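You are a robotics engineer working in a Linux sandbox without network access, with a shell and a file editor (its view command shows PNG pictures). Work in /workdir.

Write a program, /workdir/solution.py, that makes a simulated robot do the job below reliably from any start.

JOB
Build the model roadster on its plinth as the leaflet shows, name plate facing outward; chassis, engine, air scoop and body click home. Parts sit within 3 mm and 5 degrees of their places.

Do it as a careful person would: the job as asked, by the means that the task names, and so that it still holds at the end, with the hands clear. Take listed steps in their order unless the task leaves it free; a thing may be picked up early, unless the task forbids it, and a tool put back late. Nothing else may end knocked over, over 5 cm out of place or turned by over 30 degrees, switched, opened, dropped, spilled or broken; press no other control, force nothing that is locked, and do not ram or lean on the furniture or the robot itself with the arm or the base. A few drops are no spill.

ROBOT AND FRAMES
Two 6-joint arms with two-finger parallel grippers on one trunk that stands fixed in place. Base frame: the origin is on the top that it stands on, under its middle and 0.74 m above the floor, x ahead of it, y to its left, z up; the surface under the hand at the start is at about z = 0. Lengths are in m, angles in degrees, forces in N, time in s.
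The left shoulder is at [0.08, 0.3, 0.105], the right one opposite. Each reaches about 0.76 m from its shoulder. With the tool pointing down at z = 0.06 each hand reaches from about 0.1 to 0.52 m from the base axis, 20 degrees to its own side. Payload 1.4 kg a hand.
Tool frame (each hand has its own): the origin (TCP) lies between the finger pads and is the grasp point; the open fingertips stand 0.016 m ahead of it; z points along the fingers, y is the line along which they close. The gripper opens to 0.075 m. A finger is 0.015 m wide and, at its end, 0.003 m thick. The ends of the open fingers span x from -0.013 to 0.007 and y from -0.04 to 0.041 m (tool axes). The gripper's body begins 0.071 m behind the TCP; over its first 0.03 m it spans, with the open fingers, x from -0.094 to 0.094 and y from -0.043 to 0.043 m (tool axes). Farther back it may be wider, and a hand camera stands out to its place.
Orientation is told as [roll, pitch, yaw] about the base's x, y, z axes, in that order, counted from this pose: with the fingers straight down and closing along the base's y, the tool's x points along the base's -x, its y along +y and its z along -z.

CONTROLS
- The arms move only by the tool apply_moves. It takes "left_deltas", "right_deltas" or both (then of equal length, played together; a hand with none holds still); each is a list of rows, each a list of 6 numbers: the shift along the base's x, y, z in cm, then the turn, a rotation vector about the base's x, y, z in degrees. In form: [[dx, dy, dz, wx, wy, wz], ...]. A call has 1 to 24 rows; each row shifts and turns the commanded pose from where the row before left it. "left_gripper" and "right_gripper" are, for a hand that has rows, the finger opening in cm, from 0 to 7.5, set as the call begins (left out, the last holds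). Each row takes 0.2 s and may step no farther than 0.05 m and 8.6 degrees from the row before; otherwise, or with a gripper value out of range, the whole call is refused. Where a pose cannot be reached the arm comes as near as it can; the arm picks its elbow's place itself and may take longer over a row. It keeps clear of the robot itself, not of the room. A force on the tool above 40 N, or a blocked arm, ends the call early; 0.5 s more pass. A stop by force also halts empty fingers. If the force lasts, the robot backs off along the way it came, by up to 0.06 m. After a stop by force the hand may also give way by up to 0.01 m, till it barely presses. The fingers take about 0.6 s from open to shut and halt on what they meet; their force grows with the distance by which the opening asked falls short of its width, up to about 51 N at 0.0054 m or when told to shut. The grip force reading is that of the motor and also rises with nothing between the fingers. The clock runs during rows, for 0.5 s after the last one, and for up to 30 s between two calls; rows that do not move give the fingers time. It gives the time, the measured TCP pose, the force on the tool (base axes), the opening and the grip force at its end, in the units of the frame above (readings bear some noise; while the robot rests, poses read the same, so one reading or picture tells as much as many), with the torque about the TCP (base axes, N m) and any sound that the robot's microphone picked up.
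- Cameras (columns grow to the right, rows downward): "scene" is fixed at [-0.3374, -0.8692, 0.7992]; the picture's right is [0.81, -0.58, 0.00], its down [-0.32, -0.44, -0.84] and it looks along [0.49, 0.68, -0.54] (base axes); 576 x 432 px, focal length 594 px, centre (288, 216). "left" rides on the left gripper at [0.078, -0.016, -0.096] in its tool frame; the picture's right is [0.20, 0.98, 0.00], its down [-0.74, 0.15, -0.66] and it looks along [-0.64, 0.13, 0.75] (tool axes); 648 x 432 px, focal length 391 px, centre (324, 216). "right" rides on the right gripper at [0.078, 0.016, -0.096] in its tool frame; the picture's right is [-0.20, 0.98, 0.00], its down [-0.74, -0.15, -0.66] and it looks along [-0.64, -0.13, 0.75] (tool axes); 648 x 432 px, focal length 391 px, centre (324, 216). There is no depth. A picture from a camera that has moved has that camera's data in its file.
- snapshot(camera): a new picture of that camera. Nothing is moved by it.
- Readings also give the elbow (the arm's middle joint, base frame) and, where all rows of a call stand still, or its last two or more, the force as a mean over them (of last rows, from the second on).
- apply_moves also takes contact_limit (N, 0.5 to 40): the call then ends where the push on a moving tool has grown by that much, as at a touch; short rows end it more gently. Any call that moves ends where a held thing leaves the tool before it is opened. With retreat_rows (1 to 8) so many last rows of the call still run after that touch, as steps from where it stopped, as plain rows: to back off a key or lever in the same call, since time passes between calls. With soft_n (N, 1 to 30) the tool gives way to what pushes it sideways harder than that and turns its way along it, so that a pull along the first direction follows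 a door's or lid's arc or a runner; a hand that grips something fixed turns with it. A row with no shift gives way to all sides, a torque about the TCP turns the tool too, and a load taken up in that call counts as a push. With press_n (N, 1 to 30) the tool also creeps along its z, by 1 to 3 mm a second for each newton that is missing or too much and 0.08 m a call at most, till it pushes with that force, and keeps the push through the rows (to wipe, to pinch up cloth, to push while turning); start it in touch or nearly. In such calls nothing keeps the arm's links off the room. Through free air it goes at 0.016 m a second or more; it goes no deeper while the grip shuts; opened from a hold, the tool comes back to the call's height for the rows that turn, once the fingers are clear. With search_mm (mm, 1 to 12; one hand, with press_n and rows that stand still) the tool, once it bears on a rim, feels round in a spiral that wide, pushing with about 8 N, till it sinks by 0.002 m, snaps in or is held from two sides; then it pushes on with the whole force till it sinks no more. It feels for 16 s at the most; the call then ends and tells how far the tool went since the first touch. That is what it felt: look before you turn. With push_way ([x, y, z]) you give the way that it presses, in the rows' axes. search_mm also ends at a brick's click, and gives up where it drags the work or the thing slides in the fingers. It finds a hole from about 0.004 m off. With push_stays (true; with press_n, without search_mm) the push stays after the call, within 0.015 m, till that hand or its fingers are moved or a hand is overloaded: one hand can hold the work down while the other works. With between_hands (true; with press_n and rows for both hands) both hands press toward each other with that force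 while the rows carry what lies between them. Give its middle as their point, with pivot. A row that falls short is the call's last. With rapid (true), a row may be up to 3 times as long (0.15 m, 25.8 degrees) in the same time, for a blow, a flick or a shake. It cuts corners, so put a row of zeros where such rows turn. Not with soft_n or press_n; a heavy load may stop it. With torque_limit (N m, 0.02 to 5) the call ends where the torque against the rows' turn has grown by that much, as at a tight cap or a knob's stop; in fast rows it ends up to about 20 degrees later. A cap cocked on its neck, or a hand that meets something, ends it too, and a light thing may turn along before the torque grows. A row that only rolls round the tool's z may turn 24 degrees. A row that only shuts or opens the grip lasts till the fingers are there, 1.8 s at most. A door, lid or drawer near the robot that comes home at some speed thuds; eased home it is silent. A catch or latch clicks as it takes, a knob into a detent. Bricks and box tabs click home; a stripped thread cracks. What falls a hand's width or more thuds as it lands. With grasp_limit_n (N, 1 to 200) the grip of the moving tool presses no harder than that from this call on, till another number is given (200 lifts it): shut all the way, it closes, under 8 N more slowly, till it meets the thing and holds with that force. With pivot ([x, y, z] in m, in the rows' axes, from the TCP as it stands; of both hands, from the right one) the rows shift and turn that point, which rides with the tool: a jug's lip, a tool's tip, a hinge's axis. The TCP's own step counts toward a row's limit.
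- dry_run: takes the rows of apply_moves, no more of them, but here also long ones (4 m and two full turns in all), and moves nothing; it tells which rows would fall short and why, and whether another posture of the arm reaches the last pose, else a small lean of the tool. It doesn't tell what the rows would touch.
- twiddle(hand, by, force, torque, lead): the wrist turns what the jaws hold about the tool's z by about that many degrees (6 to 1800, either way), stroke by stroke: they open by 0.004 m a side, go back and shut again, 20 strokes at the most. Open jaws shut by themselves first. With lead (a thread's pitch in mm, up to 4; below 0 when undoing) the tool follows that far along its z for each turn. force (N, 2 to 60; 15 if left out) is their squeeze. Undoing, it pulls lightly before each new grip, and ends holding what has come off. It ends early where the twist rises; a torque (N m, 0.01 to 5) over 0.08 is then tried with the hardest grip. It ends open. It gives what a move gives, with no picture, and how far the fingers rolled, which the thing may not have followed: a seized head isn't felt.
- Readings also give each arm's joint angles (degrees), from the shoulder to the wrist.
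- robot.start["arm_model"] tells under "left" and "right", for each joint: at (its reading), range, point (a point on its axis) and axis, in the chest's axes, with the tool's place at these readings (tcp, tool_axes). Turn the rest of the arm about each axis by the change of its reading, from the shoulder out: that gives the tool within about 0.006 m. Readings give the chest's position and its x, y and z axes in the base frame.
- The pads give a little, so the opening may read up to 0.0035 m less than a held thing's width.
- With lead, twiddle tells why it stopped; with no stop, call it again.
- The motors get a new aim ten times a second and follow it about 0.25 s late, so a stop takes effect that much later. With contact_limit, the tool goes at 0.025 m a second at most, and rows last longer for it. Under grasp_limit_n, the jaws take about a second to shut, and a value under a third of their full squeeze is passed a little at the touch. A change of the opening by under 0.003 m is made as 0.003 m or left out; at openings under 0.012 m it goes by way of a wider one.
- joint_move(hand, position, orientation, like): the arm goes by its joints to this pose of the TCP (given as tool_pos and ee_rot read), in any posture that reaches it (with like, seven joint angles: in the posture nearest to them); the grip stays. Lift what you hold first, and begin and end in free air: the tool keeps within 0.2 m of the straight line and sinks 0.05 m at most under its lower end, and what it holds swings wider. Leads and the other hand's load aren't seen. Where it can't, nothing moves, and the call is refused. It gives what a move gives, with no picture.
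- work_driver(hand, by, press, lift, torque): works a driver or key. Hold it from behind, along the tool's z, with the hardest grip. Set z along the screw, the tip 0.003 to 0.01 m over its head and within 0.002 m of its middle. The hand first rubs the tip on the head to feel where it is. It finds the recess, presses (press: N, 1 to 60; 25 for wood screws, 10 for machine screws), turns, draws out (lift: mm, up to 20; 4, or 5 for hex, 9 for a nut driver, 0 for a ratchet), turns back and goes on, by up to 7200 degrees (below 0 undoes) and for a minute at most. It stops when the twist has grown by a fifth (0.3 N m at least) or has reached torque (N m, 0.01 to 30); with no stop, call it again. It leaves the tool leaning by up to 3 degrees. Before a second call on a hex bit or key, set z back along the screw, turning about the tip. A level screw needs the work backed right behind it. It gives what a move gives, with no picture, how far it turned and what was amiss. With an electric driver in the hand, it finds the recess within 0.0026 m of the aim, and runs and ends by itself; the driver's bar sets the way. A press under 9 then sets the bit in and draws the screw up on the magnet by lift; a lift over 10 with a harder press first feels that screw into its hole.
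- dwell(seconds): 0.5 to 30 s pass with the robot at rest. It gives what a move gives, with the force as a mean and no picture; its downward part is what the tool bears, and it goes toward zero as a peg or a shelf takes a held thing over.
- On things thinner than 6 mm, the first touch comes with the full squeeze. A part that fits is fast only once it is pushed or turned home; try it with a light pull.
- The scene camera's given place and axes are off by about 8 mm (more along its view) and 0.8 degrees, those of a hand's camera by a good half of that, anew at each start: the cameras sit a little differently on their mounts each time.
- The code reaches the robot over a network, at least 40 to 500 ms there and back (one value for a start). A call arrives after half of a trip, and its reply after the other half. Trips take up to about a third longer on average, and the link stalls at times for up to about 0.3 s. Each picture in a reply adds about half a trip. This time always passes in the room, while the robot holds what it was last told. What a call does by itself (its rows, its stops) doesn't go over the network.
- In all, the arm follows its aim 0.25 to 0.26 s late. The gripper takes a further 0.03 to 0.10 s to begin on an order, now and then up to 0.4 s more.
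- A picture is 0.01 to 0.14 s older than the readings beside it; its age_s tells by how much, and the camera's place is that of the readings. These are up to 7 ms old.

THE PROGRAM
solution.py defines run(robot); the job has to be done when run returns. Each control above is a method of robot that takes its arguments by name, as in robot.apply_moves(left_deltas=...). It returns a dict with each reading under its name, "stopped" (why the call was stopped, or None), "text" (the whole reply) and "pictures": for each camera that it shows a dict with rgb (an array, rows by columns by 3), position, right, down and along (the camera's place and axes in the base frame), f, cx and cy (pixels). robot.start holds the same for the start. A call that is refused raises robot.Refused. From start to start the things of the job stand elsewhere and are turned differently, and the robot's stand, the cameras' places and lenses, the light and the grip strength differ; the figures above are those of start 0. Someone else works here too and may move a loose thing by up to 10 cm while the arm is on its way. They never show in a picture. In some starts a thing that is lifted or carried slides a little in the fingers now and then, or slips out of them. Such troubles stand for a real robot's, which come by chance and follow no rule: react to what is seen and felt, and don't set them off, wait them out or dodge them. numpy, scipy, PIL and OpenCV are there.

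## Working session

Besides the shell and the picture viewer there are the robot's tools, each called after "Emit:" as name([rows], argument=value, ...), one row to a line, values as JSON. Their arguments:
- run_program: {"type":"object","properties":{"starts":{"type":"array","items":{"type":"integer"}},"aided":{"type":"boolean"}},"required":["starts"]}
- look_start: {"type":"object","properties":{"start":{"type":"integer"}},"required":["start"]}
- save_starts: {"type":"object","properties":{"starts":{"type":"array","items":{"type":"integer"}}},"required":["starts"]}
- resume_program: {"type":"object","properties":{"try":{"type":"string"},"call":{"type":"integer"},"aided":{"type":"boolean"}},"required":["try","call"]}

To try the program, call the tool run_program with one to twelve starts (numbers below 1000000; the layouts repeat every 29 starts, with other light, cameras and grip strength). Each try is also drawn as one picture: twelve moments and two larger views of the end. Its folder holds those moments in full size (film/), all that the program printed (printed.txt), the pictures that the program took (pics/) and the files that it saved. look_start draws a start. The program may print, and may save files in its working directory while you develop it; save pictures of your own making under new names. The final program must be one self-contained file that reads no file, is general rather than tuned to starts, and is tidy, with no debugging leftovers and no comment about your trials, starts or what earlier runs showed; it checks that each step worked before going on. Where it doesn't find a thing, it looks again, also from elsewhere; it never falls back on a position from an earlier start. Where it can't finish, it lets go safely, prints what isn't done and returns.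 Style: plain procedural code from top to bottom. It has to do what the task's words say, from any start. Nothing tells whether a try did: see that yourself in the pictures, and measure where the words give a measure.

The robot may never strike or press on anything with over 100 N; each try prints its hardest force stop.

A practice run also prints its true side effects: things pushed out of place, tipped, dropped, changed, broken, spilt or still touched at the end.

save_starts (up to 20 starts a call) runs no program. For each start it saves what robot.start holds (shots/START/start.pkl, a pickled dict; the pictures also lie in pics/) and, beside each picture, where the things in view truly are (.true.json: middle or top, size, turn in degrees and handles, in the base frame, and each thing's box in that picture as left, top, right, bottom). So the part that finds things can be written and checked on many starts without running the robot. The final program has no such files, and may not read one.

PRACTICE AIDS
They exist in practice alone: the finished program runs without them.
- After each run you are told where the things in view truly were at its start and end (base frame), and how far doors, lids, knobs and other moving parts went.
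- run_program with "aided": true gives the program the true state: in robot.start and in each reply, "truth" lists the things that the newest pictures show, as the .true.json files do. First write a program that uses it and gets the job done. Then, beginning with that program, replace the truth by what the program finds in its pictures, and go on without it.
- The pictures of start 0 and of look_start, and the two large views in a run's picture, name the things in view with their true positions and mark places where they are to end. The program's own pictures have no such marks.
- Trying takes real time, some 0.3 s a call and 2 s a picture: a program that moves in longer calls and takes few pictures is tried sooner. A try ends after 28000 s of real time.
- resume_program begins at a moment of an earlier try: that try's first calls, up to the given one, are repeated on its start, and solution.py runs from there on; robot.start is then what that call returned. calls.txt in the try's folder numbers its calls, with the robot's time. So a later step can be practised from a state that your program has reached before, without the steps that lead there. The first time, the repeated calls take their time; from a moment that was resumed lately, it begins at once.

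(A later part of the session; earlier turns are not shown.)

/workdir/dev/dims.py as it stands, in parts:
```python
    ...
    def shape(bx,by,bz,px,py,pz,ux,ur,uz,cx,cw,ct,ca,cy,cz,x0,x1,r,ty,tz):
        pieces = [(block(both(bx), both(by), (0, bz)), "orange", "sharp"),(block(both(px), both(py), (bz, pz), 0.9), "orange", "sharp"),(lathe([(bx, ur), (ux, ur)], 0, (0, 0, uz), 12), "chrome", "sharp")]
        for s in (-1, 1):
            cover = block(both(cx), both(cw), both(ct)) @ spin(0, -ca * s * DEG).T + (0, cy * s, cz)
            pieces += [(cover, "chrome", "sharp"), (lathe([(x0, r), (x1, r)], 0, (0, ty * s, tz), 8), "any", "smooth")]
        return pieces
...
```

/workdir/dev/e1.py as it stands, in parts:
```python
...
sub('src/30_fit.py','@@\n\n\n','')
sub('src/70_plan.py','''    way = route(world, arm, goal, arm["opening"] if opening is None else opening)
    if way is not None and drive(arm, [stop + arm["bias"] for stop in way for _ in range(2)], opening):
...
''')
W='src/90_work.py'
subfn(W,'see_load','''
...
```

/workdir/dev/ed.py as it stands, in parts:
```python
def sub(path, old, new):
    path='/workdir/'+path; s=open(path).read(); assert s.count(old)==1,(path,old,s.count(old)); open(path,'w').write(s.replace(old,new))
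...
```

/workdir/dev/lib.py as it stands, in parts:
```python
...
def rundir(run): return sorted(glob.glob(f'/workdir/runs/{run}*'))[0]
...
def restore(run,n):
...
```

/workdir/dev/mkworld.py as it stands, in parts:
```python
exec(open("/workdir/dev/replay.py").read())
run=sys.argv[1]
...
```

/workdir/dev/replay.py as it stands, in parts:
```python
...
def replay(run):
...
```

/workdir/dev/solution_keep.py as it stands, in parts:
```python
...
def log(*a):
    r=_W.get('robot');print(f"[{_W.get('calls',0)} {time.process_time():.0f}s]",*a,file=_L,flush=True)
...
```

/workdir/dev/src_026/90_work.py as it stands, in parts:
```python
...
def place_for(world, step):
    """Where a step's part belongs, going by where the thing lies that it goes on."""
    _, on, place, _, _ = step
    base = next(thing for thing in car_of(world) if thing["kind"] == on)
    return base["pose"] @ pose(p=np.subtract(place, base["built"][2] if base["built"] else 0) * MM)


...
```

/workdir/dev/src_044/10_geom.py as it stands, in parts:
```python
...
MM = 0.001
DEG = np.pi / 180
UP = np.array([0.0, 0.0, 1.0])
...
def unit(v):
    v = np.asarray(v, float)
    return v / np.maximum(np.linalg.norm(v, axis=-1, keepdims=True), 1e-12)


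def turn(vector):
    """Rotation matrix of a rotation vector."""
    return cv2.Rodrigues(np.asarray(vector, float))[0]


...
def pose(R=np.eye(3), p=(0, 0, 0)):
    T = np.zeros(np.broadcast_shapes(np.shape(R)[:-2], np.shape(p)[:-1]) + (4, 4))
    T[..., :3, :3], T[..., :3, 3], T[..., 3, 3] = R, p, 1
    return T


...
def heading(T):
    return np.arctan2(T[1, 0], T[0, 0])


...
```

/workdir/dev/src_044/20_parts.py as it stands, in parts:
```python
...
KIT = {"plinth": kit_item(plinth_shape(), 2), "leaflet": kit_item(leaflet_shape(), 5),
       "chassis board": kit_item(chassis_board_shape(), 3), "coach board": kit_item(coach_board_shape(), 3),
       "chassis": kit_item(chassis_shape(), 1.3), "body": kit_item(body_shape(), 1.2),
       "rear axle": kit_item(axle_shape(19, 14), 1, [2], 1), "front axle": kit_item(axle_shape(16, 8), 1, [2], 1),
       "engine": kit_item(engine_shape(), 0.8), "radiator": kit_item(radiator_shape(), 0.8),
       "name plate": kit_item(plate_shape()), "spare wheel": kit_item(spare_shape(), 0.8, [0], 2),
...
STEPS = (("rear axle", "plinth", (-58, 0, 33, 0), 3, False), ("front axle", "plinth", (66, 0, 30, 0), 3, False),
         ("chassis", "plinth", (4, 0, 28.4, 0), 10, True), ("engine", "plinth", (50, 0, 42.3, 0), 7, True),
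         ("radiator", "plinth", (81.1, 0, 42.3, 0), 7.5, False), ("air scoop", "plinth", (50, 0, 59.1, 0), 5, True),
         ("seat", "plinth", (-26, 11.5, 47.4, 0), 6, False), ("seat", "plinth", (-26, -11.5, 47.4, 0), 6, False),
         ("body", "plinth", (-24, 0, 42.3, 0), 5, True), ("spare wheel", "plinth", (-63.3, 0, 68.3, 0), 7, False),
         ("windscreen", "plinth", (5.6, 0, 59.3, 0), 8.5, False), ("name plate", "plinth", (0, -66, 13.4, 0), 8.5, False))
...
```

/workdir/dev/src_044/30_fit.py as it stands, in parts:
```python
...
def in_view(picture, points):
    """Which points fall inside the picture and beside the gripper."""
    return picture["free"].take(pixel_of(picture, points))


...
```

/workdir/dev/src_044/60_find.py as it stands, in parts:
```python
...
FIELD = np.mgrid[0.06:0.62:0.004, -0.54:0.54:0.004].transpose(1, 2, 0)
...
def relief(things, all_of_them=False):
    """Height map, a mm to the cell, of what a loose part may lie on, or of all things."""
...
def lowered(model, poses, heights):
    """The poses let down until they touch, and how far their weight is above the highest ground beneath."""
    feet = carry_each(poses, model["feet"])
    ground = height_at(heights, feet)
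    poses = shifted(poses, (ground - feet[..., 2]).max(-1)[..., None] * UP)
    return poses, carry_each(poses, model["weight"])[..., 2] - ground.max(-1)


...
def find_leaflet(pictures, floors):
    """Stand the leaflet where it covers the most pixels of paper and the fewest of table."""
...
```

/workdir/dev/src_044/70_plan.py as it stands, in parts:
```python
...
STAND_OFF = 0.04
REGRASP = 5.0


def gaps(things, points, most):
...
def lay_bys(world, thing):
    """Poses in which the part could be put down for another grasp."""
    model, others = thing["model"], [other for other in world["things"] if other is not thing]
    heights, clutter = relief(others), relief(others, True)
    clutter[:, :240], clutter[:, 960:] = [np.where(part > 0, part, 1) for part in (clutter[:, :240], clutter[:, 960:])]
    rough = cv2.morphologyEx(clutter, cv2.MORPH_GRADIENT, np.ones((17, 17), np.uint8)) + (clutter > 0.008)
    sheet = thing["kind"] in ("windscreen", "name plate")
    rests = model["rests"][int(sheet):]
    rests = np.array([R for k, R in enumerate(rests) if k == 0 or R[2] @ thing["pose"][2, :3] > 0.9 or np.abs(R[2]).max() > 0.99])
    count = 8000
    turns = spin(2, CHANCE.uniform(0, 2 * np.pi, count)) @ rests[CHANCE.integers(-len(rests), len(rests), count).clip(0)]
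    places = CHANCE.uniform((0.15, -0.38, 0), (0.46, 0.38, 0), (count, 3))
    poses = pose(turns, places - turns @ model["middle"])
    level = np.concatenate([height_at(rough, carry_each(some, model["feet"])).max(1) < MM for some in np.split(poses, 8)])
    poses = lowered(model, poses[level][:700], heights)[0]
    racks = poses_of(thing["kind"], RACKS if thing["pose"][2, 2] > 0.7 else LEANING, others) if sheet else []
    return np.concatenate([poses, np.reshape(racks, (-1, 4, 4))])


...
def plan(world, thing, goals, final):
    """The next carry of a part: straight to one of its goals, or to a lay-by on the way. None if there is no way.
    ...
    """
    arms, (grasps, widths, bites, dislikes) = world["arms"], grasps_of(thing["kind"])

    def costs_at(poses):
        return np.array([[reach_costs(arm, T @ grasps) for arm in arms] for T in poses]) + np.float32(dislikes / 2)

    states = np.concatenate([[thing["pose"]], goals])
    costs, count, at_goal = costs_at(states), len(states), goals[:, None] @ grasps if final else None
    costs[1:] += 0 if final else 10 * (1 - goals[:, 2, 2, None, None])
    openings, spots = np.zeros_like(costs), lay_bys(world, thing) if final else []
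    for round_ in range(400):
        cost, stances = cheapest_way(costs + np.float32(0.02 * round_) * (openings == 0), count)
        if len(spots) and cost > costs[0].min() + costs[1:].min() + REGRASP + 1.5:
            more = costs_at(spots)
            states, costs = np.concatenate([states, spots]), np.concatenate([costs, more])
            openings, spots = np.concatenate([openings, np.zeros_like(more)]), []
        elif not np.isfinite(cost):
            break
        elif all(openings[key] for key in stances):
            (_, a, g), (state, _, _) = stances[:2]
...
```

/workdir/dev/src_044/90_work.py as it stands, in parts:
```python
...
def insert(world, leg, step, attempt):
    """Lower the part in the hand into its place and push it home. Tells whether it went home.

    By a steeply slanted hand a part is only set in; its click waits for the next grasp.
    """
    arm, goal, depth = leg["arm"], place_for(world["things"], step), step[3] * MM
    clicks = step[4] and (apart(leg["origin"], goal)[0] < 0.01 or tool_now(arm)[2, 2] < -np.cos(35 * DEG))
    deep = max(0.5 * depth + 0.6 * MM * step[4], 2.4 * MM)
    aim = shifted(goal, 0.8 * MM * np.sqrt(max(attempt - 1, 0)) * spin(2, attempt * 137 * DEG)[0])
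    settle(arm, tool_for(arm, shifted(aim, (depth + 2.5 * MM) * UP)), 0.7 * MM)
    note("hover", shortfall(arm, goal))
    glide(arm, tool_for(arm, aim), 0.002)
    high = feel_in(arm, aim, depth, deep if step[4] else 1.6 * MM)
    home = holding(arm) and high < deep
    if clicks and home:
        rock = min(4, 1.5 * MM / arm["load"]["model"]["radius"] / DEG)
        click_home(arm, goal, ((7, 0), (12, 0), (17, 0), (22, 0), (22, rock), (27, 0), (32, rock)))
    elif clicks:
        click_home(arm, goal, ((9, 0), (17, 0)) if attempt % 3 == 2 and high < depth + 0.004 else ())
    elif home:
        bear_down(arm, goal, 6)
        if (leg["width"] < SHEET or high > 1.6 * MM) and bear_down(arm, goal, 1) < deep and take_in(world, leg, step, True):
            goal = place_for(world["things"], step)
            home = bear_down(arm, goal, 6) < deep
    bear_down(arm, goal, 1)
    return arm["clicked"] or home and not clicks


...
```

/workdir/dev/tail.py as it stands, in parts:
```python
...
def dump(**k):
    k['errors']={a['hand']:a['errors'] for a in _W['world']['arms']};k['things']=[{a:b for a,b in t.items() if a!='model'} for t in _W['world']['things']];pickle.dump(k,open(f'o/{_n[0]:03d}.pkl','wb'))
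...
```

```bash
cd /workdir && cat mk.sh final.sh; cat dev/lib.py; cat src/50_see.py | head -120; cat src/55_colour.py
```

```text
#!/bin/bash
cd /workdir; cat src/*.py dev/tail.py "$@" > solution.py; python -m py_compile solution.py && rm -rf __pycache__
#!/bin/bash
cd /workdir; cat src/*.py | grep -v '^ *note(' > solution.py; python -c "import ast;ast.parse(open('solution.py').read())"; grep -n "note" solution.py; wc -l solution.py
import sys,pickle,glob,os
sys.path.insert(0,'/workdir/dev')
for f in sorted(glob.glob('/workdir/src/*.py')): exec(compile(open(f).read(),f,'exec'))
from mont import mont
rx=lambda a:spin(0,a);ry=lambda a:spin(1,a);rz=lambda a:spin(2,a)
np.set_printoptions(precision=3,suppress=True,linewidth=200)
def rundir(run): return sorted(glob.glob(f'/workdir/runs/{run}*'))[0]
def load(run,k): return pickle.load(open(rundir(run)+f'/snap{k:03d}.pkl','rb'))
def nsnap(run): return len(glob.glob(rundir(run)+'/snap*.pkl'))
def mkpic(d,cam=None):
    cam=cam or d['cam'];p=d['pictures'][cam]
    R=Rotation.from_matrix(np.c_[p['right'],p['down'],p['along']]).as_matrix()
    rgb=p['rgb'];tone=cv2.GaussianBlur((np.sqrt(rgb/255.)*255*256).astype(np.uint16),(0,0),0.6)
    free=np.zeros(rgb.shape[:2],bool);free[3:-3,3:-3]=True
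    if cam!='scene':
        m=np.zeros(rgb.shape[:2],np.uint8)
        polys=[[(195,140),(245,160),(275,432),(0,432),(0,380)],[(410,105),(460,110),(648,290),(648,432),(460,432)],[(0,360),(648,360),(648,432),(0,432)]]
        for q in polys: cv2.fillPoly(m,[np.array(q)],1)
        if cam=='left': m=m[:,::-1]
        free&=m==0
    return dict(pose=pose(R,p['position']),f=p['f'],centre=np.array([p['cx']-.5,p['cy']-.5]),rgb=rgb,tone=tone,free=free,grain=1.0,cam=cam,d=d)
def truth(d,name):
    return [t for t in d['truth'] if t['name']==name]
def overlay(pic,things,scale=2,crop=True,pad=15,rot=True,others=(),text=None):
    im=(255*(pic['rgb'][:,:,::-1]/255.)**.7).astype(np.uint8)
    P=[project(pic,carry(T,m['edge'][outline(pic,m,T,list(things)+list(others),3000)]))[0] for m,T in things]
    A=np.vstack(P) if P else np.zeros((0,2))
    x0=y0=0
    if crop and len(A):
        x0,y0=np.maximum(A.min(0)-pad,0).astype(int);x1,y1=(A.max(0)+pad).astype(int);im=im[y0:y1,x0:x1]
    if scale>20: scale=scale/max(im.shape[:2])
    im=cv2.resize(im,None,fx=scale,fy=scale,interpolation=cv2.INTER_CUBIC)
    cols=[(0,255,0),(255,0,255),(0,255,255),(255,255,0),(0,0,255),(255,128,0)]
    for k,p in enumerate(P):
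        for u,v in ((p-[x0,y0]+.5)*scale-.5): cv2.circle(im,(int(round(u*16)),int(round(v*16))),10 if scale>2.5 else 4,cols[k%6],-1,cv2.LINE_8 if scale<=2.5 else cv2.LINE_AA,4)
    if rot and pic['cam']!='scene': im=cv2.rotate(im,cv2.ROTATE_180)
    if text is not None: cv2.putText(im,str(text),(3,15),0,.5,(0,0,0),3);cv2.putText(im,str(text),(3,15),0,.5,(0,255,255))
    return im
def rectify(pic,T,xr,yr,res=6,grid=10):
    # plane z=0 of T, ranges in mm
    xs=np.arange(xr[0],xr[1],1/res);ys=np.arange(yr[1],yr[0],-1/res)
    X,Y=np.meshgrid(xs,ys);P=carry(T,np.stack([X,Y,0*X],-1)*MM)
    im=sample(np.ascontiguousarray(pic['rgb'][:,:,::-1]),project(pic,P)[0]);im=(255*(im/255.)**.7).astype(np.uint8)
    for x in range(int(np.ceil(xr[0]/grid))*grid,int(xr[1]),grid):
        u=int((x-xr[0])*res);im[::4,u]=(0,255,255);cv2.putText(im,str(x),(u+1,10),0,.35,(0,255,0))
    for y in range(int(np.ceil(yr[0]/grid))*grid+grid*(yr[0]%grid==0),int(yr[1]),grid):
        v=int((yr[1]-y)*res);im[v,::4]=(0,255,255);cv2.putText(im,str(y),(1,v-1),0,.35,(0,255,0))
    return im

NAMES={'model plinth':'plinth','thin-tyred axle':'front axle','fat-tyred axle':'rear axle','model radiator':'radiator','bucket seat':'seat','spare wheel':'spare wheel','model windscreen':'windscreen','name plate':'name plate','model chassis':'chassis','model engine':'engine','air scoop':'air scoop','roadster body':'body','chassis parts board':'chassis board','coach parts board':'coach board','roadster leaflet':'leaflet'}
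def survey_data(d):
    D=pickle.load(open(d+'/data.pkl','rb'));tr={}
    for r in D:
        r['shot']['rgb']=cv2.imdecode(r['shot']['rgb'],1)
        for t in r['truth'] or []:
            if t['name'] in NAMES: tr[(t['name'],tuple(np.round(t['centre'],2)))]=dict(t,kind=NAMES[t['name']])
    arms={r['hand']:dict(hand=r['hand'],side=SIDES[r['hand']],errors=np.zeros(24),read_mount=r['read_mount'],mount=r['read_mount'],white=None) for r in D}
    return D,arms,list(tr.values())
def truth_pose(t,M):
    R=rz(t['yaw']*DEG);return pose(R,np.array(t['centre'])-R@M['middle'])
SC=np.r_[[MM]*3,[DEG]*3]
def calibrated(d):
    D,arms,tr=survey_data(d);cal,marks=pickle.load(open(d+'/truecal.pkl','rb'))
    for h,(e,m) in cal.items(): arms[h].update(errors=e,mount=m)
    pics=[dict(new_picture(arms[r['hand']],r['shot'],r['opening']),cam=r['hand'],r=r) for r in D]
    MID={'plinth':[0,-.0075,0],'chassis board':[0,0,0],'coach board':[0,0,0]};A=[];B=[]
    for t in tr:
        if t['kind'] in MID: A.append(t['centre'][:2]);B.append(carry(marks[t['kind']],MID[t['kind']])[:2])
    A=np.array(A);B=np.array(B);a=A-A.mean(0);b=B-B.mean(0);yaw=np.arctan2((a[:,0]*b[:,1]-a[:,1]*b[:,0]).sum(),(a*b).sum())
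    G=pose(rz(yaw));G[:2,3]=B.mean(0)-G[:2,:2]@A.mean(0)
    return arms,tr,pics,marks,G
RUNS=sorted(glob.glob('/workdir/runs/009*')+glob.glob('/workdir/runs/010*'))
def leaflet_pose(t):
    R=rz((t['yaw']+90)*DEG);return pose(R,np.array([*t['centre'][:2],0])-R@[.0965,0,0])
def sample(image, pixels):
    """Image values at pixels given as rows by columns by 2."""
    pixels = np.asarray(pixels, np.float32)
    return cv2.remap(image, pixels[..., 0], pixels[..., 1], cv2.INTER_LINEAR, borderMode=cv2.BORDER_REPLICATE)


def note(*a): pass
def restore(run,n):
    d=pickle.load(open(rundir(run)+f'/o/{n:03d}.pkl','rb'));things=[dict(t,model=KIT[t['kind']]) for t in d['things']]
    arms={h:dict(hand=h,side=s,errors=USUAL_ERRORS,opening=.075,load=None,failures=[],bias=np.zeros(6)) for h,s in SIDES.items()}
    for h,e in d.get('errors',{}).items(): arms[h]['errors']=e
    for a in arms.values(): a['angles']=a['aim']=mirrored(a,PARK)
    pics=[]
    for p in d['pics']:
        a=arms[p['hand']];a.update(grey=p['grey'],mount=p['mount']);rgb=cv2.imdecode(p['rgb'],1)
        q=dict(p,arm=a,rgb=rgb,grain=1.0,tone=cv2.GaussianBlur(TONES[rgb],(0,0),0.6),cam=p['hand']);q['free']=beside_gripper(q);pics.append(q)
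    return d,dict(arms=list(arms.values()),things=things,plinth=things[2],in_vain=[]),pics
import json
def run_pics(run,n):
    """all hand pictures of a run, with the calibration of dump n"""
    d,w,_=restore(run,n);rd=rundir(run);out=[]
    for k in sorted(glob.glob(rd+'/o/*.pkl')):
        e=pickle.load(open(k,'rb'))
        for p in e['pics']:
            a=w['arms'][p['hand']=='right'];a.update(grey=p['grey'],mount=p['mount'])
        if all('grey' in a for a in w['arms']): break
    for a in w['arms']:
        j=json.load(open(rd+f"/pics/000_{a['hand']}.json"));s=a['side']
        st=pickle.load(open(f"/workdir/shots/{rd.split('start')[-1]}/start.pkl",'rb'))
        a['read_mount']=inv(read_pose(st,a['hand']))@camera_pose(st['pictures'][a['hand']])
        a.setdefault('mount',a['read_mount']);a.setdefault('grey',w['arms'][0].get('grey'))
    def get(f):
        a=w['arms'][f.endswith('right.png')];j=json.load(open(f[:-3]+'json'));rgb=cv2.imread(f)[:,:,::-1].copy()
        ang=solve(a['side'],camera_pose(j)@inv(a['read_mount']))
        p=dict(arm=a,angles=ang,opening=.075,rgb=rgb,f=j['f'],centre=np.array([j['cx'],j['cy']])-.5,pose=tool_at(a,ang)@a['mount'],tone=cv2.GaussianBlur(TONES[rgb],(0,0),.6),cam=a['hand']);p['free']=beside_gripper(p);return p
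    return w,[f for f in sorted(glob.glob(rd+'/pics/*.png')) if 'scene' not in f][2:],get


# ---------------------------------------------------------------- pictures and the arms' own errors

TONES = (np.sqrt(np.arange(256) / 255) * 255 * 256).astype(np.uint16)
EXPECTED_ERRORS = np.r_[[8 * MM] * 3, [0.7 * DEG] * 3, np.radians([1, 1, 1, 2.5, 2.5, 2.5]),
                        np.radians([0.01, 0.1, 0.1, 0.5, 0.5, 0.01]), [1.5 * MM] * 3, [0.4 * DEG] * 3]
WOBBLE = np.diag(np.repeat([0.5 * MM, 0.15 * DEG], 3) ** 2)


def snap(arm):
    shot = arm["robot"].snapshot(camera=arm["hand"])["pictures"][arm["hand"]]
    follow_motors(arm, camera_pose(shot) @ inv(arm["read_mount"]))
    picture = {"arm": arm, "angles": arm["angles"], "opening": arm["opening"], "rgb": shot["rgb"], "f": shot["f"],
               "centre": np.array([shot["cx"], shot["cy"]]) - 0.5, "pose": tool_now(arm) @ arm["mount"],
               "tone": cv2.GaussianBlur(TONES[shot["rgb"]], (0, 0), 0.6)}
    picture["free"] = beside_gripper(picture)
    return picture


def fingers_at(tool, opening):
    return [(model, tool @ pose(p=(0, s * opening / 2, 0))) for s, model in FINGERS.items()]


def hand_of(arm):
    """Fingers and body of a gripper, as things that hide others."""
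    return fingers_at(tool_now(arm), arm["opening"]) + [(PALM, tool_now(arm))]


def beside_gripper(picture):
    """Mask of the pixels that the camera's own gripper leaves free."""
    own = dict(picture, pose=picture["arm"]["mount"])
    mask = np.zeros(picture["rgb"].shape[:2], np.uint8)
    pieces = [carry(T, corners) for model, T in fingers_at(np.eye(4), picture["opening"]) for corners in model["solids"]]
    for corners in pieces + [block((-93, 12), both(46), (-85, -69)) * MM]:
        cv2.fillConvexPoly(mask, cv2.convexHull(np.rint(project(own, corners)[0]).astype(np.int32)), 1)
    mask[[0, -1]] = mask[:, [0, -1]] = 1
    return cv2.dilate(mask, np.ones((7, 7), np.uint8)) == 0


def find_mount(arm, pictures):
    """Find how the camera sits on its gripper from the outline of the fingers."""
    free = np.zeros(pictures[0]["free"].shape, bool)
    free[3:300, 3:-3] = True
    tone = np.mean([picture["tone"] for picture in pictures], 0, dtype=np.float32)
    still = dict(pictures[0], pose=arm["read_mount"], free=free, tone=tone)
    fingers = fingers_at(np.eye(4), still["opening"])
    begins = [pose(p=arm["read_mount"][:3, :3] @ (x, y, z) * MM) for x in (-5, 0, 5) for y in (-5, 0, 5) for z in (-9, 0, 9)]
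    fits = [fit(fingers, T, [still], (), belief(12, 0.5), np.eye(4), (8, 4, 2), 120) for T in begins]
    T = fit(fingers, max(fits, key=lambda f: f[1])[0], [still], (), belief(12, 0.5), np.eye(4), (1.5, 1, 1))[0]
    arm["mount"] = inv(T) @ arm["read_mount"]
    for picture in pictures:
        picture["free"] = beside_gripper(picture)
    place_cameras(pictures)


def place_cameras(pictures):
    """Work out anew, from what is now known of the arms, where these pictures were taken from."""
    for picture in pictures:
        picture["pose"] = tool_at(picture["arm"], picture["angles"]) @ picture["arm"]["mount"]


def error_effects(arm, angles, point):
    """How each of the arm's errors moves and turns a thing at this point that the camera sees."""
    frames = true_links(arm, angles)

    def turning(axes, origins):
        return np.c_[np.cross(axes, point - origins), axes]

    def sliding(axes):
        return np.c_[axes, 0 * axes]

    joints, tool_axes = turning(joint_axes(frames), frames[:6, :3, 3]), frames[6, :3, :3].T
    sag = joints * gravity_torques(links(arm["side"], angles))[:, None]
    return np.vstack([sliding(np.eye(3)), turning(np.eye(3), shoulder(arm["side"])), joints, sag,
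                      sliding(tool_axes), turning(tool_axes, frames[6, :3, 3])]).T


def sighting(picture, mark, T, firmness):
    """Record that a picture shows a landmark at pose T."""
    return {"arm": picture["arm"], "angles": picture["angles"], "mark": mark, "local": inv(picture["pose"]) @ T,
            "weights": firmness @ np.linalg.inv(np.eye(6) + WOBBLE @ firmness)}


def calibrate(arms, sightings):
    """Adjust the arms' errors and the poses of the landmarks, which lie flat on the table, until all sightings agree."""
    marks = list({id(s["mark"]): s["mark"] for s in sightings}.values())
    first = {id(arm): 24 * k for k, arm in enumerate(arms)} | {id(mark): 48 + 6 * k for k, mark in enumerate(marks)}
    flat = belief((500, 500, 0.1), (0.03, 0.03, 90))
    for patience in (512, 64, 8, 1, 1, 1):
        H = block_diag(*[np.diag(EXPECTED_ERRORS ** -2)] * 2, *[flat] * len(marks))
        pull = H @ np.concatenate([USUAL_ERRORS - arm["errors"] for arm in arms]
                                  + [between(m["pose"], levelled(m["pose"])) for m in marks])
        for s in sightings:
            arm, mark = s["arm"], s["mark"]
            miss = between(tool_at(arm, s["angles"]) @ arm["mount"] @ s["local"], mark["pose"])
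            weights = s["weights"] / (1 + miss @ s["weights"] @ miss / (15 * patience))
            J = np.c_[error_effects(arm, s["angles"], mark["pose"][:3, 3]), -np.eye(6)]
            index = np.r_[first[id(arm)] + np.arange(24), first[id(mark)] + np.arange(6)]
            H[np.ix_(index, index)] += J.T @ weights @ J
            pull[index] += J.T @ weights @ miss
        step = np.linalg.solve(H, pull)
        for arm in arms:
            arm["errors"] = arm["errors"] + step[first[id(arm)]:][:24]
        for mark in marks:
            mark["pose"] = nudged(mark["pose"], step[first[id(mark)]:][:6])


def levelled(T):
    return pose(spin(2, heading(T)), T[:3, 3] * (1, 1, 0))


# ---------------------------------------------------------------- colours

HUES = (np.arange(-1.6, 1.3, 0.0125), np.arange(-0.35, 1.6, 0.0125), np.arange(-2.8, 1, 0.15))
LOGS = np.log(np.arange(256) + 6.0).astype(np.float32)
ANY, CHROME = map(list(PAINTS).index, ("any", "chrome"))


def paint_tables():
    """For each paint the log likelihood of each colour, in twentieths. Chrome may look just like the table."""
    a, b, light = np.meshgrid(*[h.astype(np.float32) for h in HUES], indexing="ij", sparse=True)
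    tables = []
    for run, spread, (low, high) in PAINTS.values():
        run = np.array(run, np.float32)
        line = np.vstack([run] + [np.linspace(p, q, 30) for p, q in zip(run, run[1:])])
        off = ((a - line[:, 0]) ** 2 + (b - line[:, 1]) ** 2).min(2, keepdims=True)
        variance = spread ** 2 + (0.008 * np.exp(-light)) ** 2
        area = 2 * np.pi * variance + np.linalg.norm(np.diff(run, axis=0), axis=1).sum() * np.sqrt(2 * np.pi * variance)
        shade = np.exp(-0.5 * ((light - light.clip(low, high)) / 0.2) ** 2) / (high - low + 0.5)
        tables.append((20 * np.log((1 + off / variance / 8) ** -5 / area * shade + 0.05)).clip(-127, 127).astype(np.int8).ravel())
    tables[CHROME] = np.maximum(tables[CHROME], tables[0])
    return np.array(tables)


LIKELY = paint_tables()


def hues(rgb):
    logs = LOGS[rgb]
    return np.stack([logs[..., 0] - logs[..., 1], logs[..., 1] - logs[..., 2], logs[..., 1]], -1)


def find_grey(arm, pictures):
    """Find how this camera shows the table: the commonest colour on it."""
    points = np.mgrid[0.08:0.6:0.008, -0.55:0.55:0.008, :1].reshape(3, -1).T
    seen = np.vstack([hues(cv2.blur(p["rgb"], (5, 5)).reshape(-1, 3)[pixel_of(p, points[in_view(p, points)])]) for p in pictures])
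    counts, a, b = np.histogram2d(seen[:, 0], seen[:, 1], 80, [(-0.2, 0.2)] * 2)
    i, j = np.unravel_index(cv2.GaussianBlur(counts, (0, 0), 2).argmax(), counts.shape)
    arm["grey"] = np.median(seen[np.hypot(seen[:, 0] - a[i], seen[:, 1] - b[j]) < 0.03], 0)


def colour_codes(picture):
    """For each pixel its place in the paint tables."""
    if "codes" not in picture:
        relative = hues(cv2.GaussianBlur(picture["rgb"], (0, 0), 0.9)) - picture["arm"]["grey"]
        index = [np.rint((relative[..., k] - h[0]) / (h[1] - h[0])).astype(np.int32) for k, h in enumerate(HUES)]
        picture["codes"] = np.ravel_multi_index(index, [len(h) for h in HUES], mode="clip").astype(np.int32)
    return picture["codes"]


def fill(image, picture, corners, value):
    """Paint the outline of a convex shape."""
    pixels, depth = project(picture, corners)
    if depth.min() <= 0.02:
        ends = corners[depth > 0.02, None], corners[None, depth <= 0.02]
        far, near = (carry(inv(picture["pose"]), end)[..., 2:] for end in ends)
        cuts = ends[0] + (ends[1] - ends[0]) * (far - 0.02) / (far - near)
        pixels = project(picture, np.vstack([ends[0][:, 0], cuts.reshape(-1, 3)]))[0]
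    if len(pixels):
        cv2.fillConvexPoly(image, cv2.convexHull(np.rint(pixels).astype(np.int32)), value)


def backdrop(picture, things):
    """The picture with how well the table and these things alone explain its colours, and where that tells anything."""
    labels = np.full(picture["free"].shape, ANY, np.uint8)
    fill(labels, picture, block((20, 680), both(600), (0, 0)) * MM, 0)
    covers = np.zeros((len(PAINTS),) + labels.shape, np.uint8)
    for thing in things:
        model = thing["model"]
        for corners, paint in zip(model["solids"], model["paints"][~model["hole"]]):
            if thing["kind"] in FLOORS:
                fill(labels, picture, carry(thing["pose"], corners), int(paint))
            else:
                fill(covers[paint if thing["built"] and paint != CHROME else ANY], picture, carry(thing["pose"], corners), 1)
    codes, brush = colour_codes(picture), np.ones((5, 5), np.uint8)
    usual = LIKELY.take(codes + labels * np.int32(LIKELY.shape[1]))
    rims = cv2.morphologyEx(labels, cv2.MORPH_GRADIENT, brush) > 0
    usual[rims] = LIKELY[:3, codes[rims]].max(0)
    for paint in np.flatnonzero(covers[:ANY].any((1, 2))):
        covered = cv2.dilate(covers[paint], brush) > 0
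        usual[covered] = np.maximum(usual[covered], LIKELY[paint, codes[covered]])
    return dict(picture, usual=usual, telling=picture["free"] & (labels != ANY) & (cv2.dilate(covers[ANY], brush) == 0))


def evidence(view, points, paints):
    """From -1 to 1, how much better the paints explain the colours at these points than the backdrop does."""
    at = pixel_of(view, points)
    gain = LIKELY.take(view["codes"].take(at) + np.int32(paints * LIKELY.shape[1])).astype(np.int16) - view["usual"].take(at)
    telling = view["telling"].take(at)
    return gain.clip(-50, 50) / np.float32(50) * (telling & (paints != ANY)), telling


def paints_facing(paints, normals):
    """Chrome shows its own colour only where it faces up; elsewhere it mirrors what is round it."""
    return np.where((paints == CHROME) & (normals[..., 2] < 0.7), ANY, paints)


def colour_scores(model, poses, views, count=120):
    """For many poses the evidence of the model's paints, and how many whole views of it that rests on."""
    index = np.flatnonzero(model["paint"] != ANY)[:count]
    R, p = poses[:, :3, :3].astype(np.float32), poses[:, None, :3, 3].astype(np.float32)
    points = model["spot"][index].astype(np.float32) @ R.transpose(0, 2, 1) + p
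    normals = model["normal"][index].astype(np.float32) @ R.transpose(0, 2, 1)
    total, shown, paints = np.zeros(len(poses)), np.zeros(len(poses)), paints_facing(model["paint"][index], normals)
    for view in views:
        to_eye = unit(view["pose"][:3, 3] - carry_each(poses, model["middle"])).astype(np.float32)
        facing = np.maximum(normals @ to_eye[:, :, None], 0)[..., 0] * (4 / len(index))
        gain, telling = evidence(view, points, paints)
        total += (gain * facing).sum(1)
        shown += (telling * facing).sum(1)
    return total, shown


def edge_map(picture, blur):
    """For each pixel the edges round it, as a complex number whose angle is twice that of their normal."""
    maps = picture.setdefault("edges", {})
    if blur not in maps:
        x, y = (cv2.Sobel(picture["tone"], cv2.CV_32F, *way, scale=1 / 2048) for way in ((1, 0), (0, 1)))
        squares = np.dstack([(x * x - y * y).sum(2), (2 * x * y).sum(2)])
        squares *= (picture["free"] / (np.hypot(squares[..., 0], squares[..., 1]) + 6))[..., None]
        maps[blur] = cv2.GaussianBlur(squares * blur, (0, 0), blur).view(np.complex64)
    return maps[blur]


def edge_scores(model, poses, views, blur):
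    """For many poses how well the model's outline runs along edges in the views."""
    index = np.flatnonzero(~model["hole"][model["piece"]])
    every = 1 + len(index) // 500
    keys = ("edge", "way", "left", "right", "crease", "length")
    edge, way, left, right, crease, length = (model[key][index[::every]] for key in keys)
    total, R = np.zeros(len(poses)), poses[:, :3, :3].astype(np.float32)
    for view in views:
        to_eye = np.einsum("kji,kj->ki", R, unit(view["pose"][:3, 3] - carry_each(poses, model["middle"])))
        a, b = to_eye @ left.T, to_eye @ right.T
        k, e = np.nonzero((a * b < 0) | crease & (np.minimum(a, b) > 0.05))
        points, ways = np.einsum("kij,kj->ki", R[k], edge[e]) + poses[k, :3, 3], np.einsum("kij,kj->ki", R[k], way[e])
        along = (project(view, points + ways * MM)[0] - project(view, points)[0]) @ (1, -1j)
        match = -(edge_map(view, blur).take(pixel_of(view, points)) * along ** 2).real / (np.abs(along) ** 2 + 0.1)
        total += np.bincount(k, match * length[e], len(poses))
    return total * every / (3 * np.ptp(model["corners"], axis=0).sum())
```

```bash
cd /workdir && cat src/40_arm.py; sed -n 1,153p src/20_parts.py | grep -n -A12 "def scoop_shape\|def kit_item"; cat dev/ed.py; nproc
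```

```text
# ---------------------------------------------------------------- the arms' geometry

SIDES = {"left": 1, "right": -1}
DOWNWARD = np.diag([-1.0, 1.0, -1.0])
LINKS = ((2, (0.02, 0, 0)), (1, (0, 0, 0.264)), (1, (0.245, 0, 0.06)), (1, (0, 0, -0.074)), (0, (0, 0, 0)),
         (2, (-0.044, 0, -0.1663)))
MASSES = np.array([0, 1.4, 1.0, 0.45, 0.4, 0.8])
LOWEST = np.radians([-148, -88, -66, -178, -88, -118])
HIGHEST = np.radians([148, 118, 85, -2, 88, 118])
STIFFNESS = np.array([80, 80, 80, 10, 10, 10.0])


def shoulder(side):
    return np.array([0.06, 0.3 * side, 0.105])


def links(side, angles):
    """Poses of the six links and of the tool."""
    T = np.zeros(angles.shape[:-1] + (7, 4, 4))
    T[..., 3, 3] = 1
    R, p = np.eye(3), shoulder(side)
    for k, (axis, length) in enumerate(LINKS):
        R = R @ spin(axis, angles[..., k])
        T[..., k, :3, :3], T[..., k, :3, 3] = R, p
        p = p + R @ length
    T[..., 6, :3, :3], T[..., 6, :3, 3] = R @ DOWNWARD, p
    return T


def joint_axes(frames):
    return np.stack([frames[..., k, :3, axis] for k, (axis, _) in enumerate(LINKS)], -2)


def gravity_torques(frames):
    origins = frames[..., :3, 3]
    middles = (origins[..., :-1, :] + origins[..., 1:, :]) / 2
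    mass = np.cumsum(MASSES[::-1])[::-1]
    moment = np.flip(np.cumsum(np.flip(middles * MASSES[:, None], -2), -2), -2) - origins[..., :-1, :] * mass[:, None]
    return (np.cross(moment, -9.81 * UP) * joint_axes(frames)).sum(-1)


def solve(side, T):
    """Joint angles for tool poses; nan where the arm is too short."""
    R = T[..., :3, :3]
    wrist = T[..., :3, 3] - R @ DOWNWARD @ LINKS[5][1] - shoulder(side)
    swing = np.arctan2(wrist[..., 1], wrist[..., 0])
    M = spin(2, -swing) @ R @ DOWNWARD
    pitch = np.arctan2(M[..., 0, 2], M[..., 2, 2])
    out = np.hypot(wrist[..., 0], wrist[..., 1]) - 0.02 + 0.074 * np.sin(pitch)
    high = wrist[..., 2] + 0.074 * np.cos(pitch)
    upper, fore = 0.264, np.hypot(0.245, 0.06)
    cosine = (out ** 2 + high ** 2 - upper ** 2 - fore ** 2) / (2 * upper * fore)
    bend = np.arccos(np.where(np.abs(cosine) < 1, cosine, np.nan))
    lean = np.arctan2(out, high) - np.arctan2(fore * np.sin(bend), upper + fore * np.cos(bend))
    elbow = bend - np.arctan2(0.245, 0.06)
    return np.stack([swing, lean, elbow, pitch - lean - elbow, np.arcsin(np.clip(-M[..., 1, 2], -1, 1)),
                     np.arctan2(M[..., 1, 0], M[..., 1, 1])], -1)


def leeway(angles):
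    """Degrees left to the nearest joint limit."""
    return np.nan_to_num(np.minimum(angles - LOWEST, HIGHEST - angles).min(-1) / DEG, nan=-99)


def offsets(arm, angles):
    """By how much the joints truly stand off their readings."""
    return arm["errors"][6:12] + arm["errors"][12:18] * gravity_torques(links(arm["side"], angles))


def mountings(arm):
    """The corrections at the foot of the arm and at its tool."""
    foot = pose(p=shoulder(arm["side"]))
    return nudged(foot, arm["errors"][:6]) @ inv(foot), nudged(np.eye(4), arm["errors"][18:])


def true_links(arm, angles):
    foot, tip = mountings(arm)
    frames = foot @ links(arm["side"], angles + offsets(arm, angles))
    frames[..., 6, :, :] = frames[..., 6, :, :] @ tip
    return frames


def tool_at(arm, angles):
    """Where the tool truly is at these joint readings."""
    return true_links(arm, angles)[..., 6, :, :]


def angles_for(arm, T):
    """The joint readings that truly bring the tool to these poses."""
    foot, tip = mountings(arm)
    angles = solve(arm["side"], inv(foot) @ T @ inv(tip))
    return angles - offsets(arm, angles - arm["errors"][6:12])


def arm_balls(arm, angles):
    """Middles and radii of balls that fill the arm from the gripper's body back."""
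    balls = [(6, (x, y, -0.08), 0.012) for x in (-0.084, -0.04, 0.0) for y in both(0.034)]
    balls += [(6, (0.081, -0.016 * arm["side"], -0.102), 0.02), (6, (0.04, -0.01 * arm["side"], -0.112), 0.018),
              (6, (-0.044, 0, -0.105), 0.034), (6, (-0.044, 0, -0.14), 0.034), (4, (0, 0, 0), 0.04),
              (3, (0.05, 0, -0.074), 0.04), (3, (0.04, 0, -0.02), 0.035), (3, (0, 0, 0), 0.045)]
    balls += [(2, (x, 0, 0.06), 0.04) for x in (0.06, 0.12, 0.18)] + [(1, (0, 0, z), 0.045) for z in (0.264, 0.2, 0.13, 0.065, 0)]
    link, place, radius = map(np.array, zip(*balls))
    frames = true_links(arm, angles)[..., link, :, :]
    return np.einsum("...kij,kj->...ki", frames[..., :3, :3], place) + frames[..., :3, 3], radius


def finger_skin():
    """Points all over one finger, closest together at its tip."""
    z, near, far, a, b = np.array(FINGER[::-1], float).T
    points = []
    for level in (16, 13, 10, 6.5, 3, -1, -5, -10, -15, -21, -28, -36, -44, -52, -61, -70):
        x0, x1, t0, t1 = (np.interp(level, z, v) for v in (near, far, a, b))
        for t in np.linspace(0, 1, int((x0 - x1) / (4 + (16 - level) / 8)) + 2):
            points += [(x0 + t * (x1 - x0), y, level) for y in (0.035 * (16 - level), t0 + t * (t1 - t0))]
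    return np.array(points) * MM


SKIN = finger_skin()


def finger_points(opening):
    """Points all over the two fingers, in the tool frame."""
    points = SKIN + (0, opening / 2, 0)
    return np.vstack([points, points * (1, -1, 1)])


def off_line(points, a, b):
    """Distance of points from the stretch between a and b."""
    way, reach = np.subtract(b, a), points - a
    t = ((reach * way).sum(-1) / (way * way).sum(-1)).clip(0, 1)
    return np.linalg.norm(reach - t[..., None] * way, axis=-1)


def whole_arm(arm, angles, opening):
    """Balls that fill the arm and its fingers."""
    middles, radii = arm_balls(arm, angles)
    fingers = carry_each(tool_at(arm, angles), finger_points(opening)[::7])
    return np.concatenate([middles, fingers], -2), np.r_[radii, np.full(fingers.shape[-2], 0.004)]


def own_room(arm, angles, opening):
    """For each row of joint angles the gap between the hand and the robot's own upper arm, feet and mast."""
    middles, radii = whole_arm(arm, angles, opening)
    hand, hand_radii = np.delete(middles, slice(14, 22), 1), np.delete(radii, slice(14, 22))
    upper, foot = true_links(arm, angles)[:, None, 1:3, :3, 3], shoulder(arm["side"])
    spare = np.min([off_line(hand, foot * (1, 1, 0), foot) - 0.068,
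                    off_line(hand, upper[..., 0, :], upper[..., 1, :]) - 0.055,
                    off_line(np.abs(hand), (0.06, 0.2, 0), (0.06, 0.4, 0)) - 0.055,
                    off_line(hand, (0, 0, 0), (0, 0, 0.03)) - 0.07], 0)
    return np.minimum((spare - hand_radii).min(1), (off_line(middles, (0, 0, 0), (0, 0, 0.8)) - radii - 0.043).min(1))


def jacobian(arm, angles, point):
    """How each joint moves and turns what the tool holds at this point."""
    frames = true_links(arm, angles)
    axes = joint_axes(frames)
    return np.c_[np.cross(axes, point - frames[:6, :3, 3]), axes].T
53:def scoop_shape():
54-    dots = [lathe([(10.4, 2.45), (11.25, 2.45)], 0, (0, y, 10.5), 12) for y in both(3.1)]
55-    return [(cushion(both(10.9), both(6.9), (0, 15), 1.8), "chrome", "smooth"),
56-            (block(both(10.39), both(6.39), (0.51, 14.49)), "chrome", "sharp"),
57-            (block(both(6.3), both(3.3), (0, 5.5)), "any", "hole")] + [(dot, "red", "sharp") for dot in dots]
58-
59-
60-def seat_shape():
61-    return [(cushion((-10.3, 10.2), both(10), (0, 9.9), 2.4), "brown", "smooth"),
62-            (cushion((-16.7, -9.7), both(9.8), (0, 32), 2.4), "brown", "smooth")]
63-
64-
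65-def body_shape():
--
134:def kit_item(shape, spacing=1.0, half_turns=(), round_axis=None):
135-    """Model of a thing. It looks the same after half a turn about the given axes, and after any about its round axis."""
136-    model = build(shape, spacing)
137-    turns = np.array([np.eye(3)] + [spin(axis, np.pi) for axis in half_turns])
138-    if round_axis is not None:
139-        turns = (turns[:, None] @ spin(round_axis, np.arange(24) * 15 * DEG)).reshape(-1, 3, 3)
140-    model["alike"] = pose(turns, model["middle"] - turns @ model["middle"])
141-    model["round"], model["weight"] = round_axis, model["spot"].mean(0)
142-    model["feet"] = np.vstack([model["corners"][:: 1 + len(model["corners"]) // 100], model["spot"][:120]])
143-    model["rests"] = resting_ways(model)
144-    return model
145-
146-
def sub(path, old, new):
    path='/workdir/'+path; s=open(path).read(); assert s.count(old)==1,(path,old,s.count(old)); open(path,'w').write(s.replace(old,new))
def subfn(path,name,new):
    import re
    path='/workdir/'+path; s=open(path).read(); i=s.index('def '+name+'('); m=re.search(r'\n\n\n(?=\S)|\n\n(?=[A-Z])|\Z',s[i:])
    j=i+m.start(); open(path,'w').write(s[:i]+new.strip('\n')+(s[j:] if s[j:] else '\n'))
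2
```

```bash
cd /workdir/dev && cat > /tmp/c.py <<'E'
exec(open("/workdir/dev/replay.py").read())
import time
w,fs,get=replay('044_start220')
rd=rundir('044_start220')
allf=[f for f in sorted(glob.glob(rd+'/pics/*.png'),key=lambda f:int(os.path.basename(f).split('_')[0])) if 'scene' not in f][2:]
pics=[get(f) for f in allf[:16]]
w['things'].append(find_leaflet(pics,w['things']))
pickle.dump(dict(arms=[{k:v for k,v in a.items() if k!='robot'} for a in w['arms']],things=[(t['kind'],t['pose']) for t in w['things']]),open('/tmp/w220.pkl','wb'))
P=np.dstack([FIELD,np.full(FIELD.shape[:2],.007)])
cnt=sum(in_view(p,P.reshape(-1,3)).reshape(P.shape[:2]).astype(int) for p in pics)
for i in range(0,cnt.shape[0],5): print(f"{FIELD[i,0,0]:.2f}",''.join(str(min(c,9)) if c else '.' for c in cnt[i,::-3]))
for t in w['things']: print(t['kind'],t['pose'][:3,3],heading(t['pose'])/DEG)
print(KIT['air scoop']['rests'][:,2],KIT['air scoop']['weight'],KIT['engine']['rests'][:,2])
E
time python /tmp/c.py; grep -n -B1 -A22 "def resting_ways" ../src/20_parts.py
```

```text
0.06 ................................................................................111111111.
0.08 11111.........................................11111........11...............11111111111...
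0.10 .1111111111.....1....................1122211.1111111111112111..........12211111111111.....
0.12 ...1122222222222.........11.......11122222223322222222233333322211.1111112222222222111....
0.14 ..11112222222221111111..12222222222223333344443222222333333332322222222221222222111111....
0.16 ..111111222222111111111334433322223334444555555544455555554444333222221111112211111111....
0.18 ...1111111122111223233332332333323444455666666555655555555543433322211111111.111111111....
0.20 ...11111122212222222233323332233444444566666665566655554443334333444433322....11111111....
0.22 ...11112222111113333322333332234444344666666666677775555444454323444443222222112211111....
0.24 ...11122222232222222223333332334445555677666776777777754444455445455442222333222221111....
0.26 ...111223333333332222333444444444445777777867777777777655544555465444554555444433322221111
0.28 111223344444444332222555667665555667777897777876667777776666666566664446555555554332221111
0.30 111124444444433344434555577665566778889899999977666677777666777566665544433444444442221111
0.32 111134444444333444456666788877778888988899999997766666666664565666565555443444444444321111
0.34 112244444444444444455676878888788888899999999999877777667776666666776566654444444444331111
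0.36 111244444444444444444667888888777889999999999999887777777666766777777665555344444444421111
0.38 111134444444443334446678888888666999999999999999989877777776667677777665556654444443331111
0.40 111233344444444434557768888766677888999999999989989987777777776657766655666665544433331111
0.42 111223333444444456756668876556666777889999999988999999777776666654555555556665553333332111
0.44 111223333334444556666656667666656776899999999988899999866666666655546445555556444433332111
0.46 112223333333334556666666766666655778999999987668889999997666666555666654445554433444332211
0.48 112223344432235554566678776666545788999999886656779999999876666666666566444334454444543321
0.50 223334433333444334567777777755665689999998777656677879999986666666665555433344455444443221
0.52 13332333334434333356666666555655567999998867765666787788898666545555442233223333323333322.
0.54 122222333433433234445444445655555777999887677656666887788776655554533222224333333322232221
0.56 .11222222223333334444334444444556777798877677656666778778776643233322222233433333332211111
0.58 ...12222222333344442233433444444566777877766765666677777676532222222111133334333333311....
0.60 ....112222333344332223333333333456666546776676566667776554543332221....22233343333321.....
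chassis board [ 0.286  0.343 -0.   ] -90.14999299759874
coach board [ 0.286 -0.19  -0.   ] -91.44842339142117
plinth [0.227 0.094 0.   ] 170.61452968771437
leaflet [0.427 0.063 0.   ] -1.2512066953719858
[[ 0.     0.     1.   ]
 [-0.995  0.082  0.047]
 [ 1.     0.     0.   ]
 [ 0.     1.     0.   ]
 [-0.     0.    -1.   ]
 [-0.    -1.     0.   ]] [-0.    -0.     0.007] [[ 0.     0.     1.   ]
 [-0.911  0.413 -0.011]
 [-0.909 -0.416  0.   ]
 [-0.584 -0.792  0.18 ]
 [-0.584  0.792  0.18 ]
 [ 1.     0.     0.   ]
 [ 0.     0.993 -0.118]
 [-0.     0.    -1.   ]
 [ 0.     0.424 -0.906]
 [-0.    -0.993 -0.118]
 [-0.    -0.424 -0.906]
 [-1.     0.     0.   ]]
119-
120:def resting_ways(model):
121-    """Turns that lay the model on each of the faces it can rest on, the upright one first."""
122-    planes = facets(model["corners"])[0]
123-    reach = model["corners"] - model["weight"]
124-    ways = [np.eye(3)]
125-    for normal in planes[:, :3]:
126-        R = Rotation.align_vectors([-UP], [normal])[0].as_matrix()
127-        tipped = spin(2, np.arange(12) * 30 * DEG) @ (np.sin(11 * DEG), 0, -np.cos(11 * DEG)) @ R
128-        steady = (reach @ tipped.T).max(0).min() > (reach @ normal).max()
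129-        if steady and all((model["alike"][:, :3, :3] @ normal @ -way[2]).max() < 0.95 for way in ways):
130-            ways.append(R)
131-    return np.array(ways)
132-
133-
134-def kit_item(shape, spacing=1.0, half_turns=(), round_axis=None):
135-    """Model of a thing. It looks the same after half a turn about the given axes, and after any about its round axis."""
136-    model = build(shape, spacing)
137-    turns = np.array([np.eye(3)] + [spin(axis, np.pi) for axis in half_turns])
138-    if round_axis is not None:
139-        turns = (turns[:, None] @ spin(round_axis, np.arange(24) * 15 * DEG)).reshape(-1, 3, 3)
140-    model["alike"] = pose(turns, model["middle"] - turns @ model["middle"])
141-    model["round"], model["weight"] = round_axis, model["spot"].mean(0)
142-    model["feet"] = np.vstack([model["corners"][:: 1 + len(model["corners"]) // 100], model["spot"][:120]])
real	0m9.167s
user	0m9.359s
sys	0m0.306s
```

```bash
cd /workdir/dev && cat > /tmp/e.py <<'E'
from ed import *
sub('src/70_plan.py','''    count = 8000
''','''    if thing["kind"] == "air scoop" and abs(thing["pose"][2, 2]) < 0.5:  # from its side to a lean from which it falls upright
        rests[0] = turn(24 * DEG * unit(np.cross(thing["pose"][2, :3], UP)))
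    count = 8000
''')
sub('src/70_plan.py','''    costs[1:] += 0 if final else 10 * (1 - goals[:, 2, 2, None, None])
''','''    costs[1:] += 0 if final else 10 * (1 - goals[:, 2, 2, None, None])
    if final and thing["kind"] == "air scoop":  # a steep hand cannot click it home, and until then it is easily knocked off
        costs[1:] += 2 * REGRASP * (at_goal[:, None, :, 2, 2] > -np.cos(STEEP))
''')
sub('src/70_plan.py','''REGRASP = 5.0
''','''REGRASP = 5.0
STEEP = 35 * DEG
''')
sub('src/90_work.py','-np.cos(35 * DEG))','-np.cos(STEEP))')
E
PYTHONPATH=. python /tmp/e.py
cat > /tmp/t.py <<'E'
exec(open("/workdir/dev/lib.py").read())
import re,time
runs=sys.argv[1:]
for run in runs:
    L=open(rundir(run)+'/log.txt').read()
    for m in re.finditer(r'inspect air scoop #(\d+) .* up \[(.*?)\]',L):
        up=eval(m[2])
        if abs(up[2])>.5: continue
        try: d,w,pics=restore(run,int(m[1]))
        except Exception as e: print(run,e);continue
        for a in w['arms']:
            a.setdefault('mount',pics[0]['mount'])
        th=[t for t in w['things'] if t['kind']=='air scoop'][0];th['pose']=d['T']
        step=STEPS[5];out=[];t0=time.time()
        for k in range(3):
            leg=plan(w,th,place_for(w['things'],step)@th['model']['alike'],True)
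            if leg is None: out.append('none');break
            tl=lambda T:int(np.arccos(np.clip(-(T@leg['grasp'])[2,2],-1,1))/DEG)
            out.append(f"{leg['arm']['hand'][0]}{'F' if leg['final'] else 'L'}w{round(leg['width']/MM)}:{tl(th['pose'])}>{tl(leg['target'])} up{leg['target'][2,2]:.2f} {(leg['target'][:3,3]/MM).round()} o{leg['loose']/MM:.0f}")
            if leg['final']: break
            T=leg['target']
            if .8<T[2,2]<.99:
                R=turn(24*DEG*unit(np.cross(T[:3,2],UP)))@T[:3,:3];T=lowered(th['model'],pose(R,T[:3,3]),relief(w['things']))[0]
            th['pose']=T
        print(run,m[1],up,out,round(time.time()-t0),flush=True)
E
(python /tmp/t.py 040_start157 040_start162 040_start166 040_start169 032_start167 > /tmp/t1.txt 2>&1 & python /tmp/t.py 031_start128 031_start133 031_start141 029_start99 029_start112 032_start170 > /tmp/t2.txt 2>&1; wait); cat /tmp/t1.txt /tmp/t2.txt
```

```text
Still running in the background as job /tmp/bash_jobs.1000/17b9aa3c3290 (pid 15761).
```

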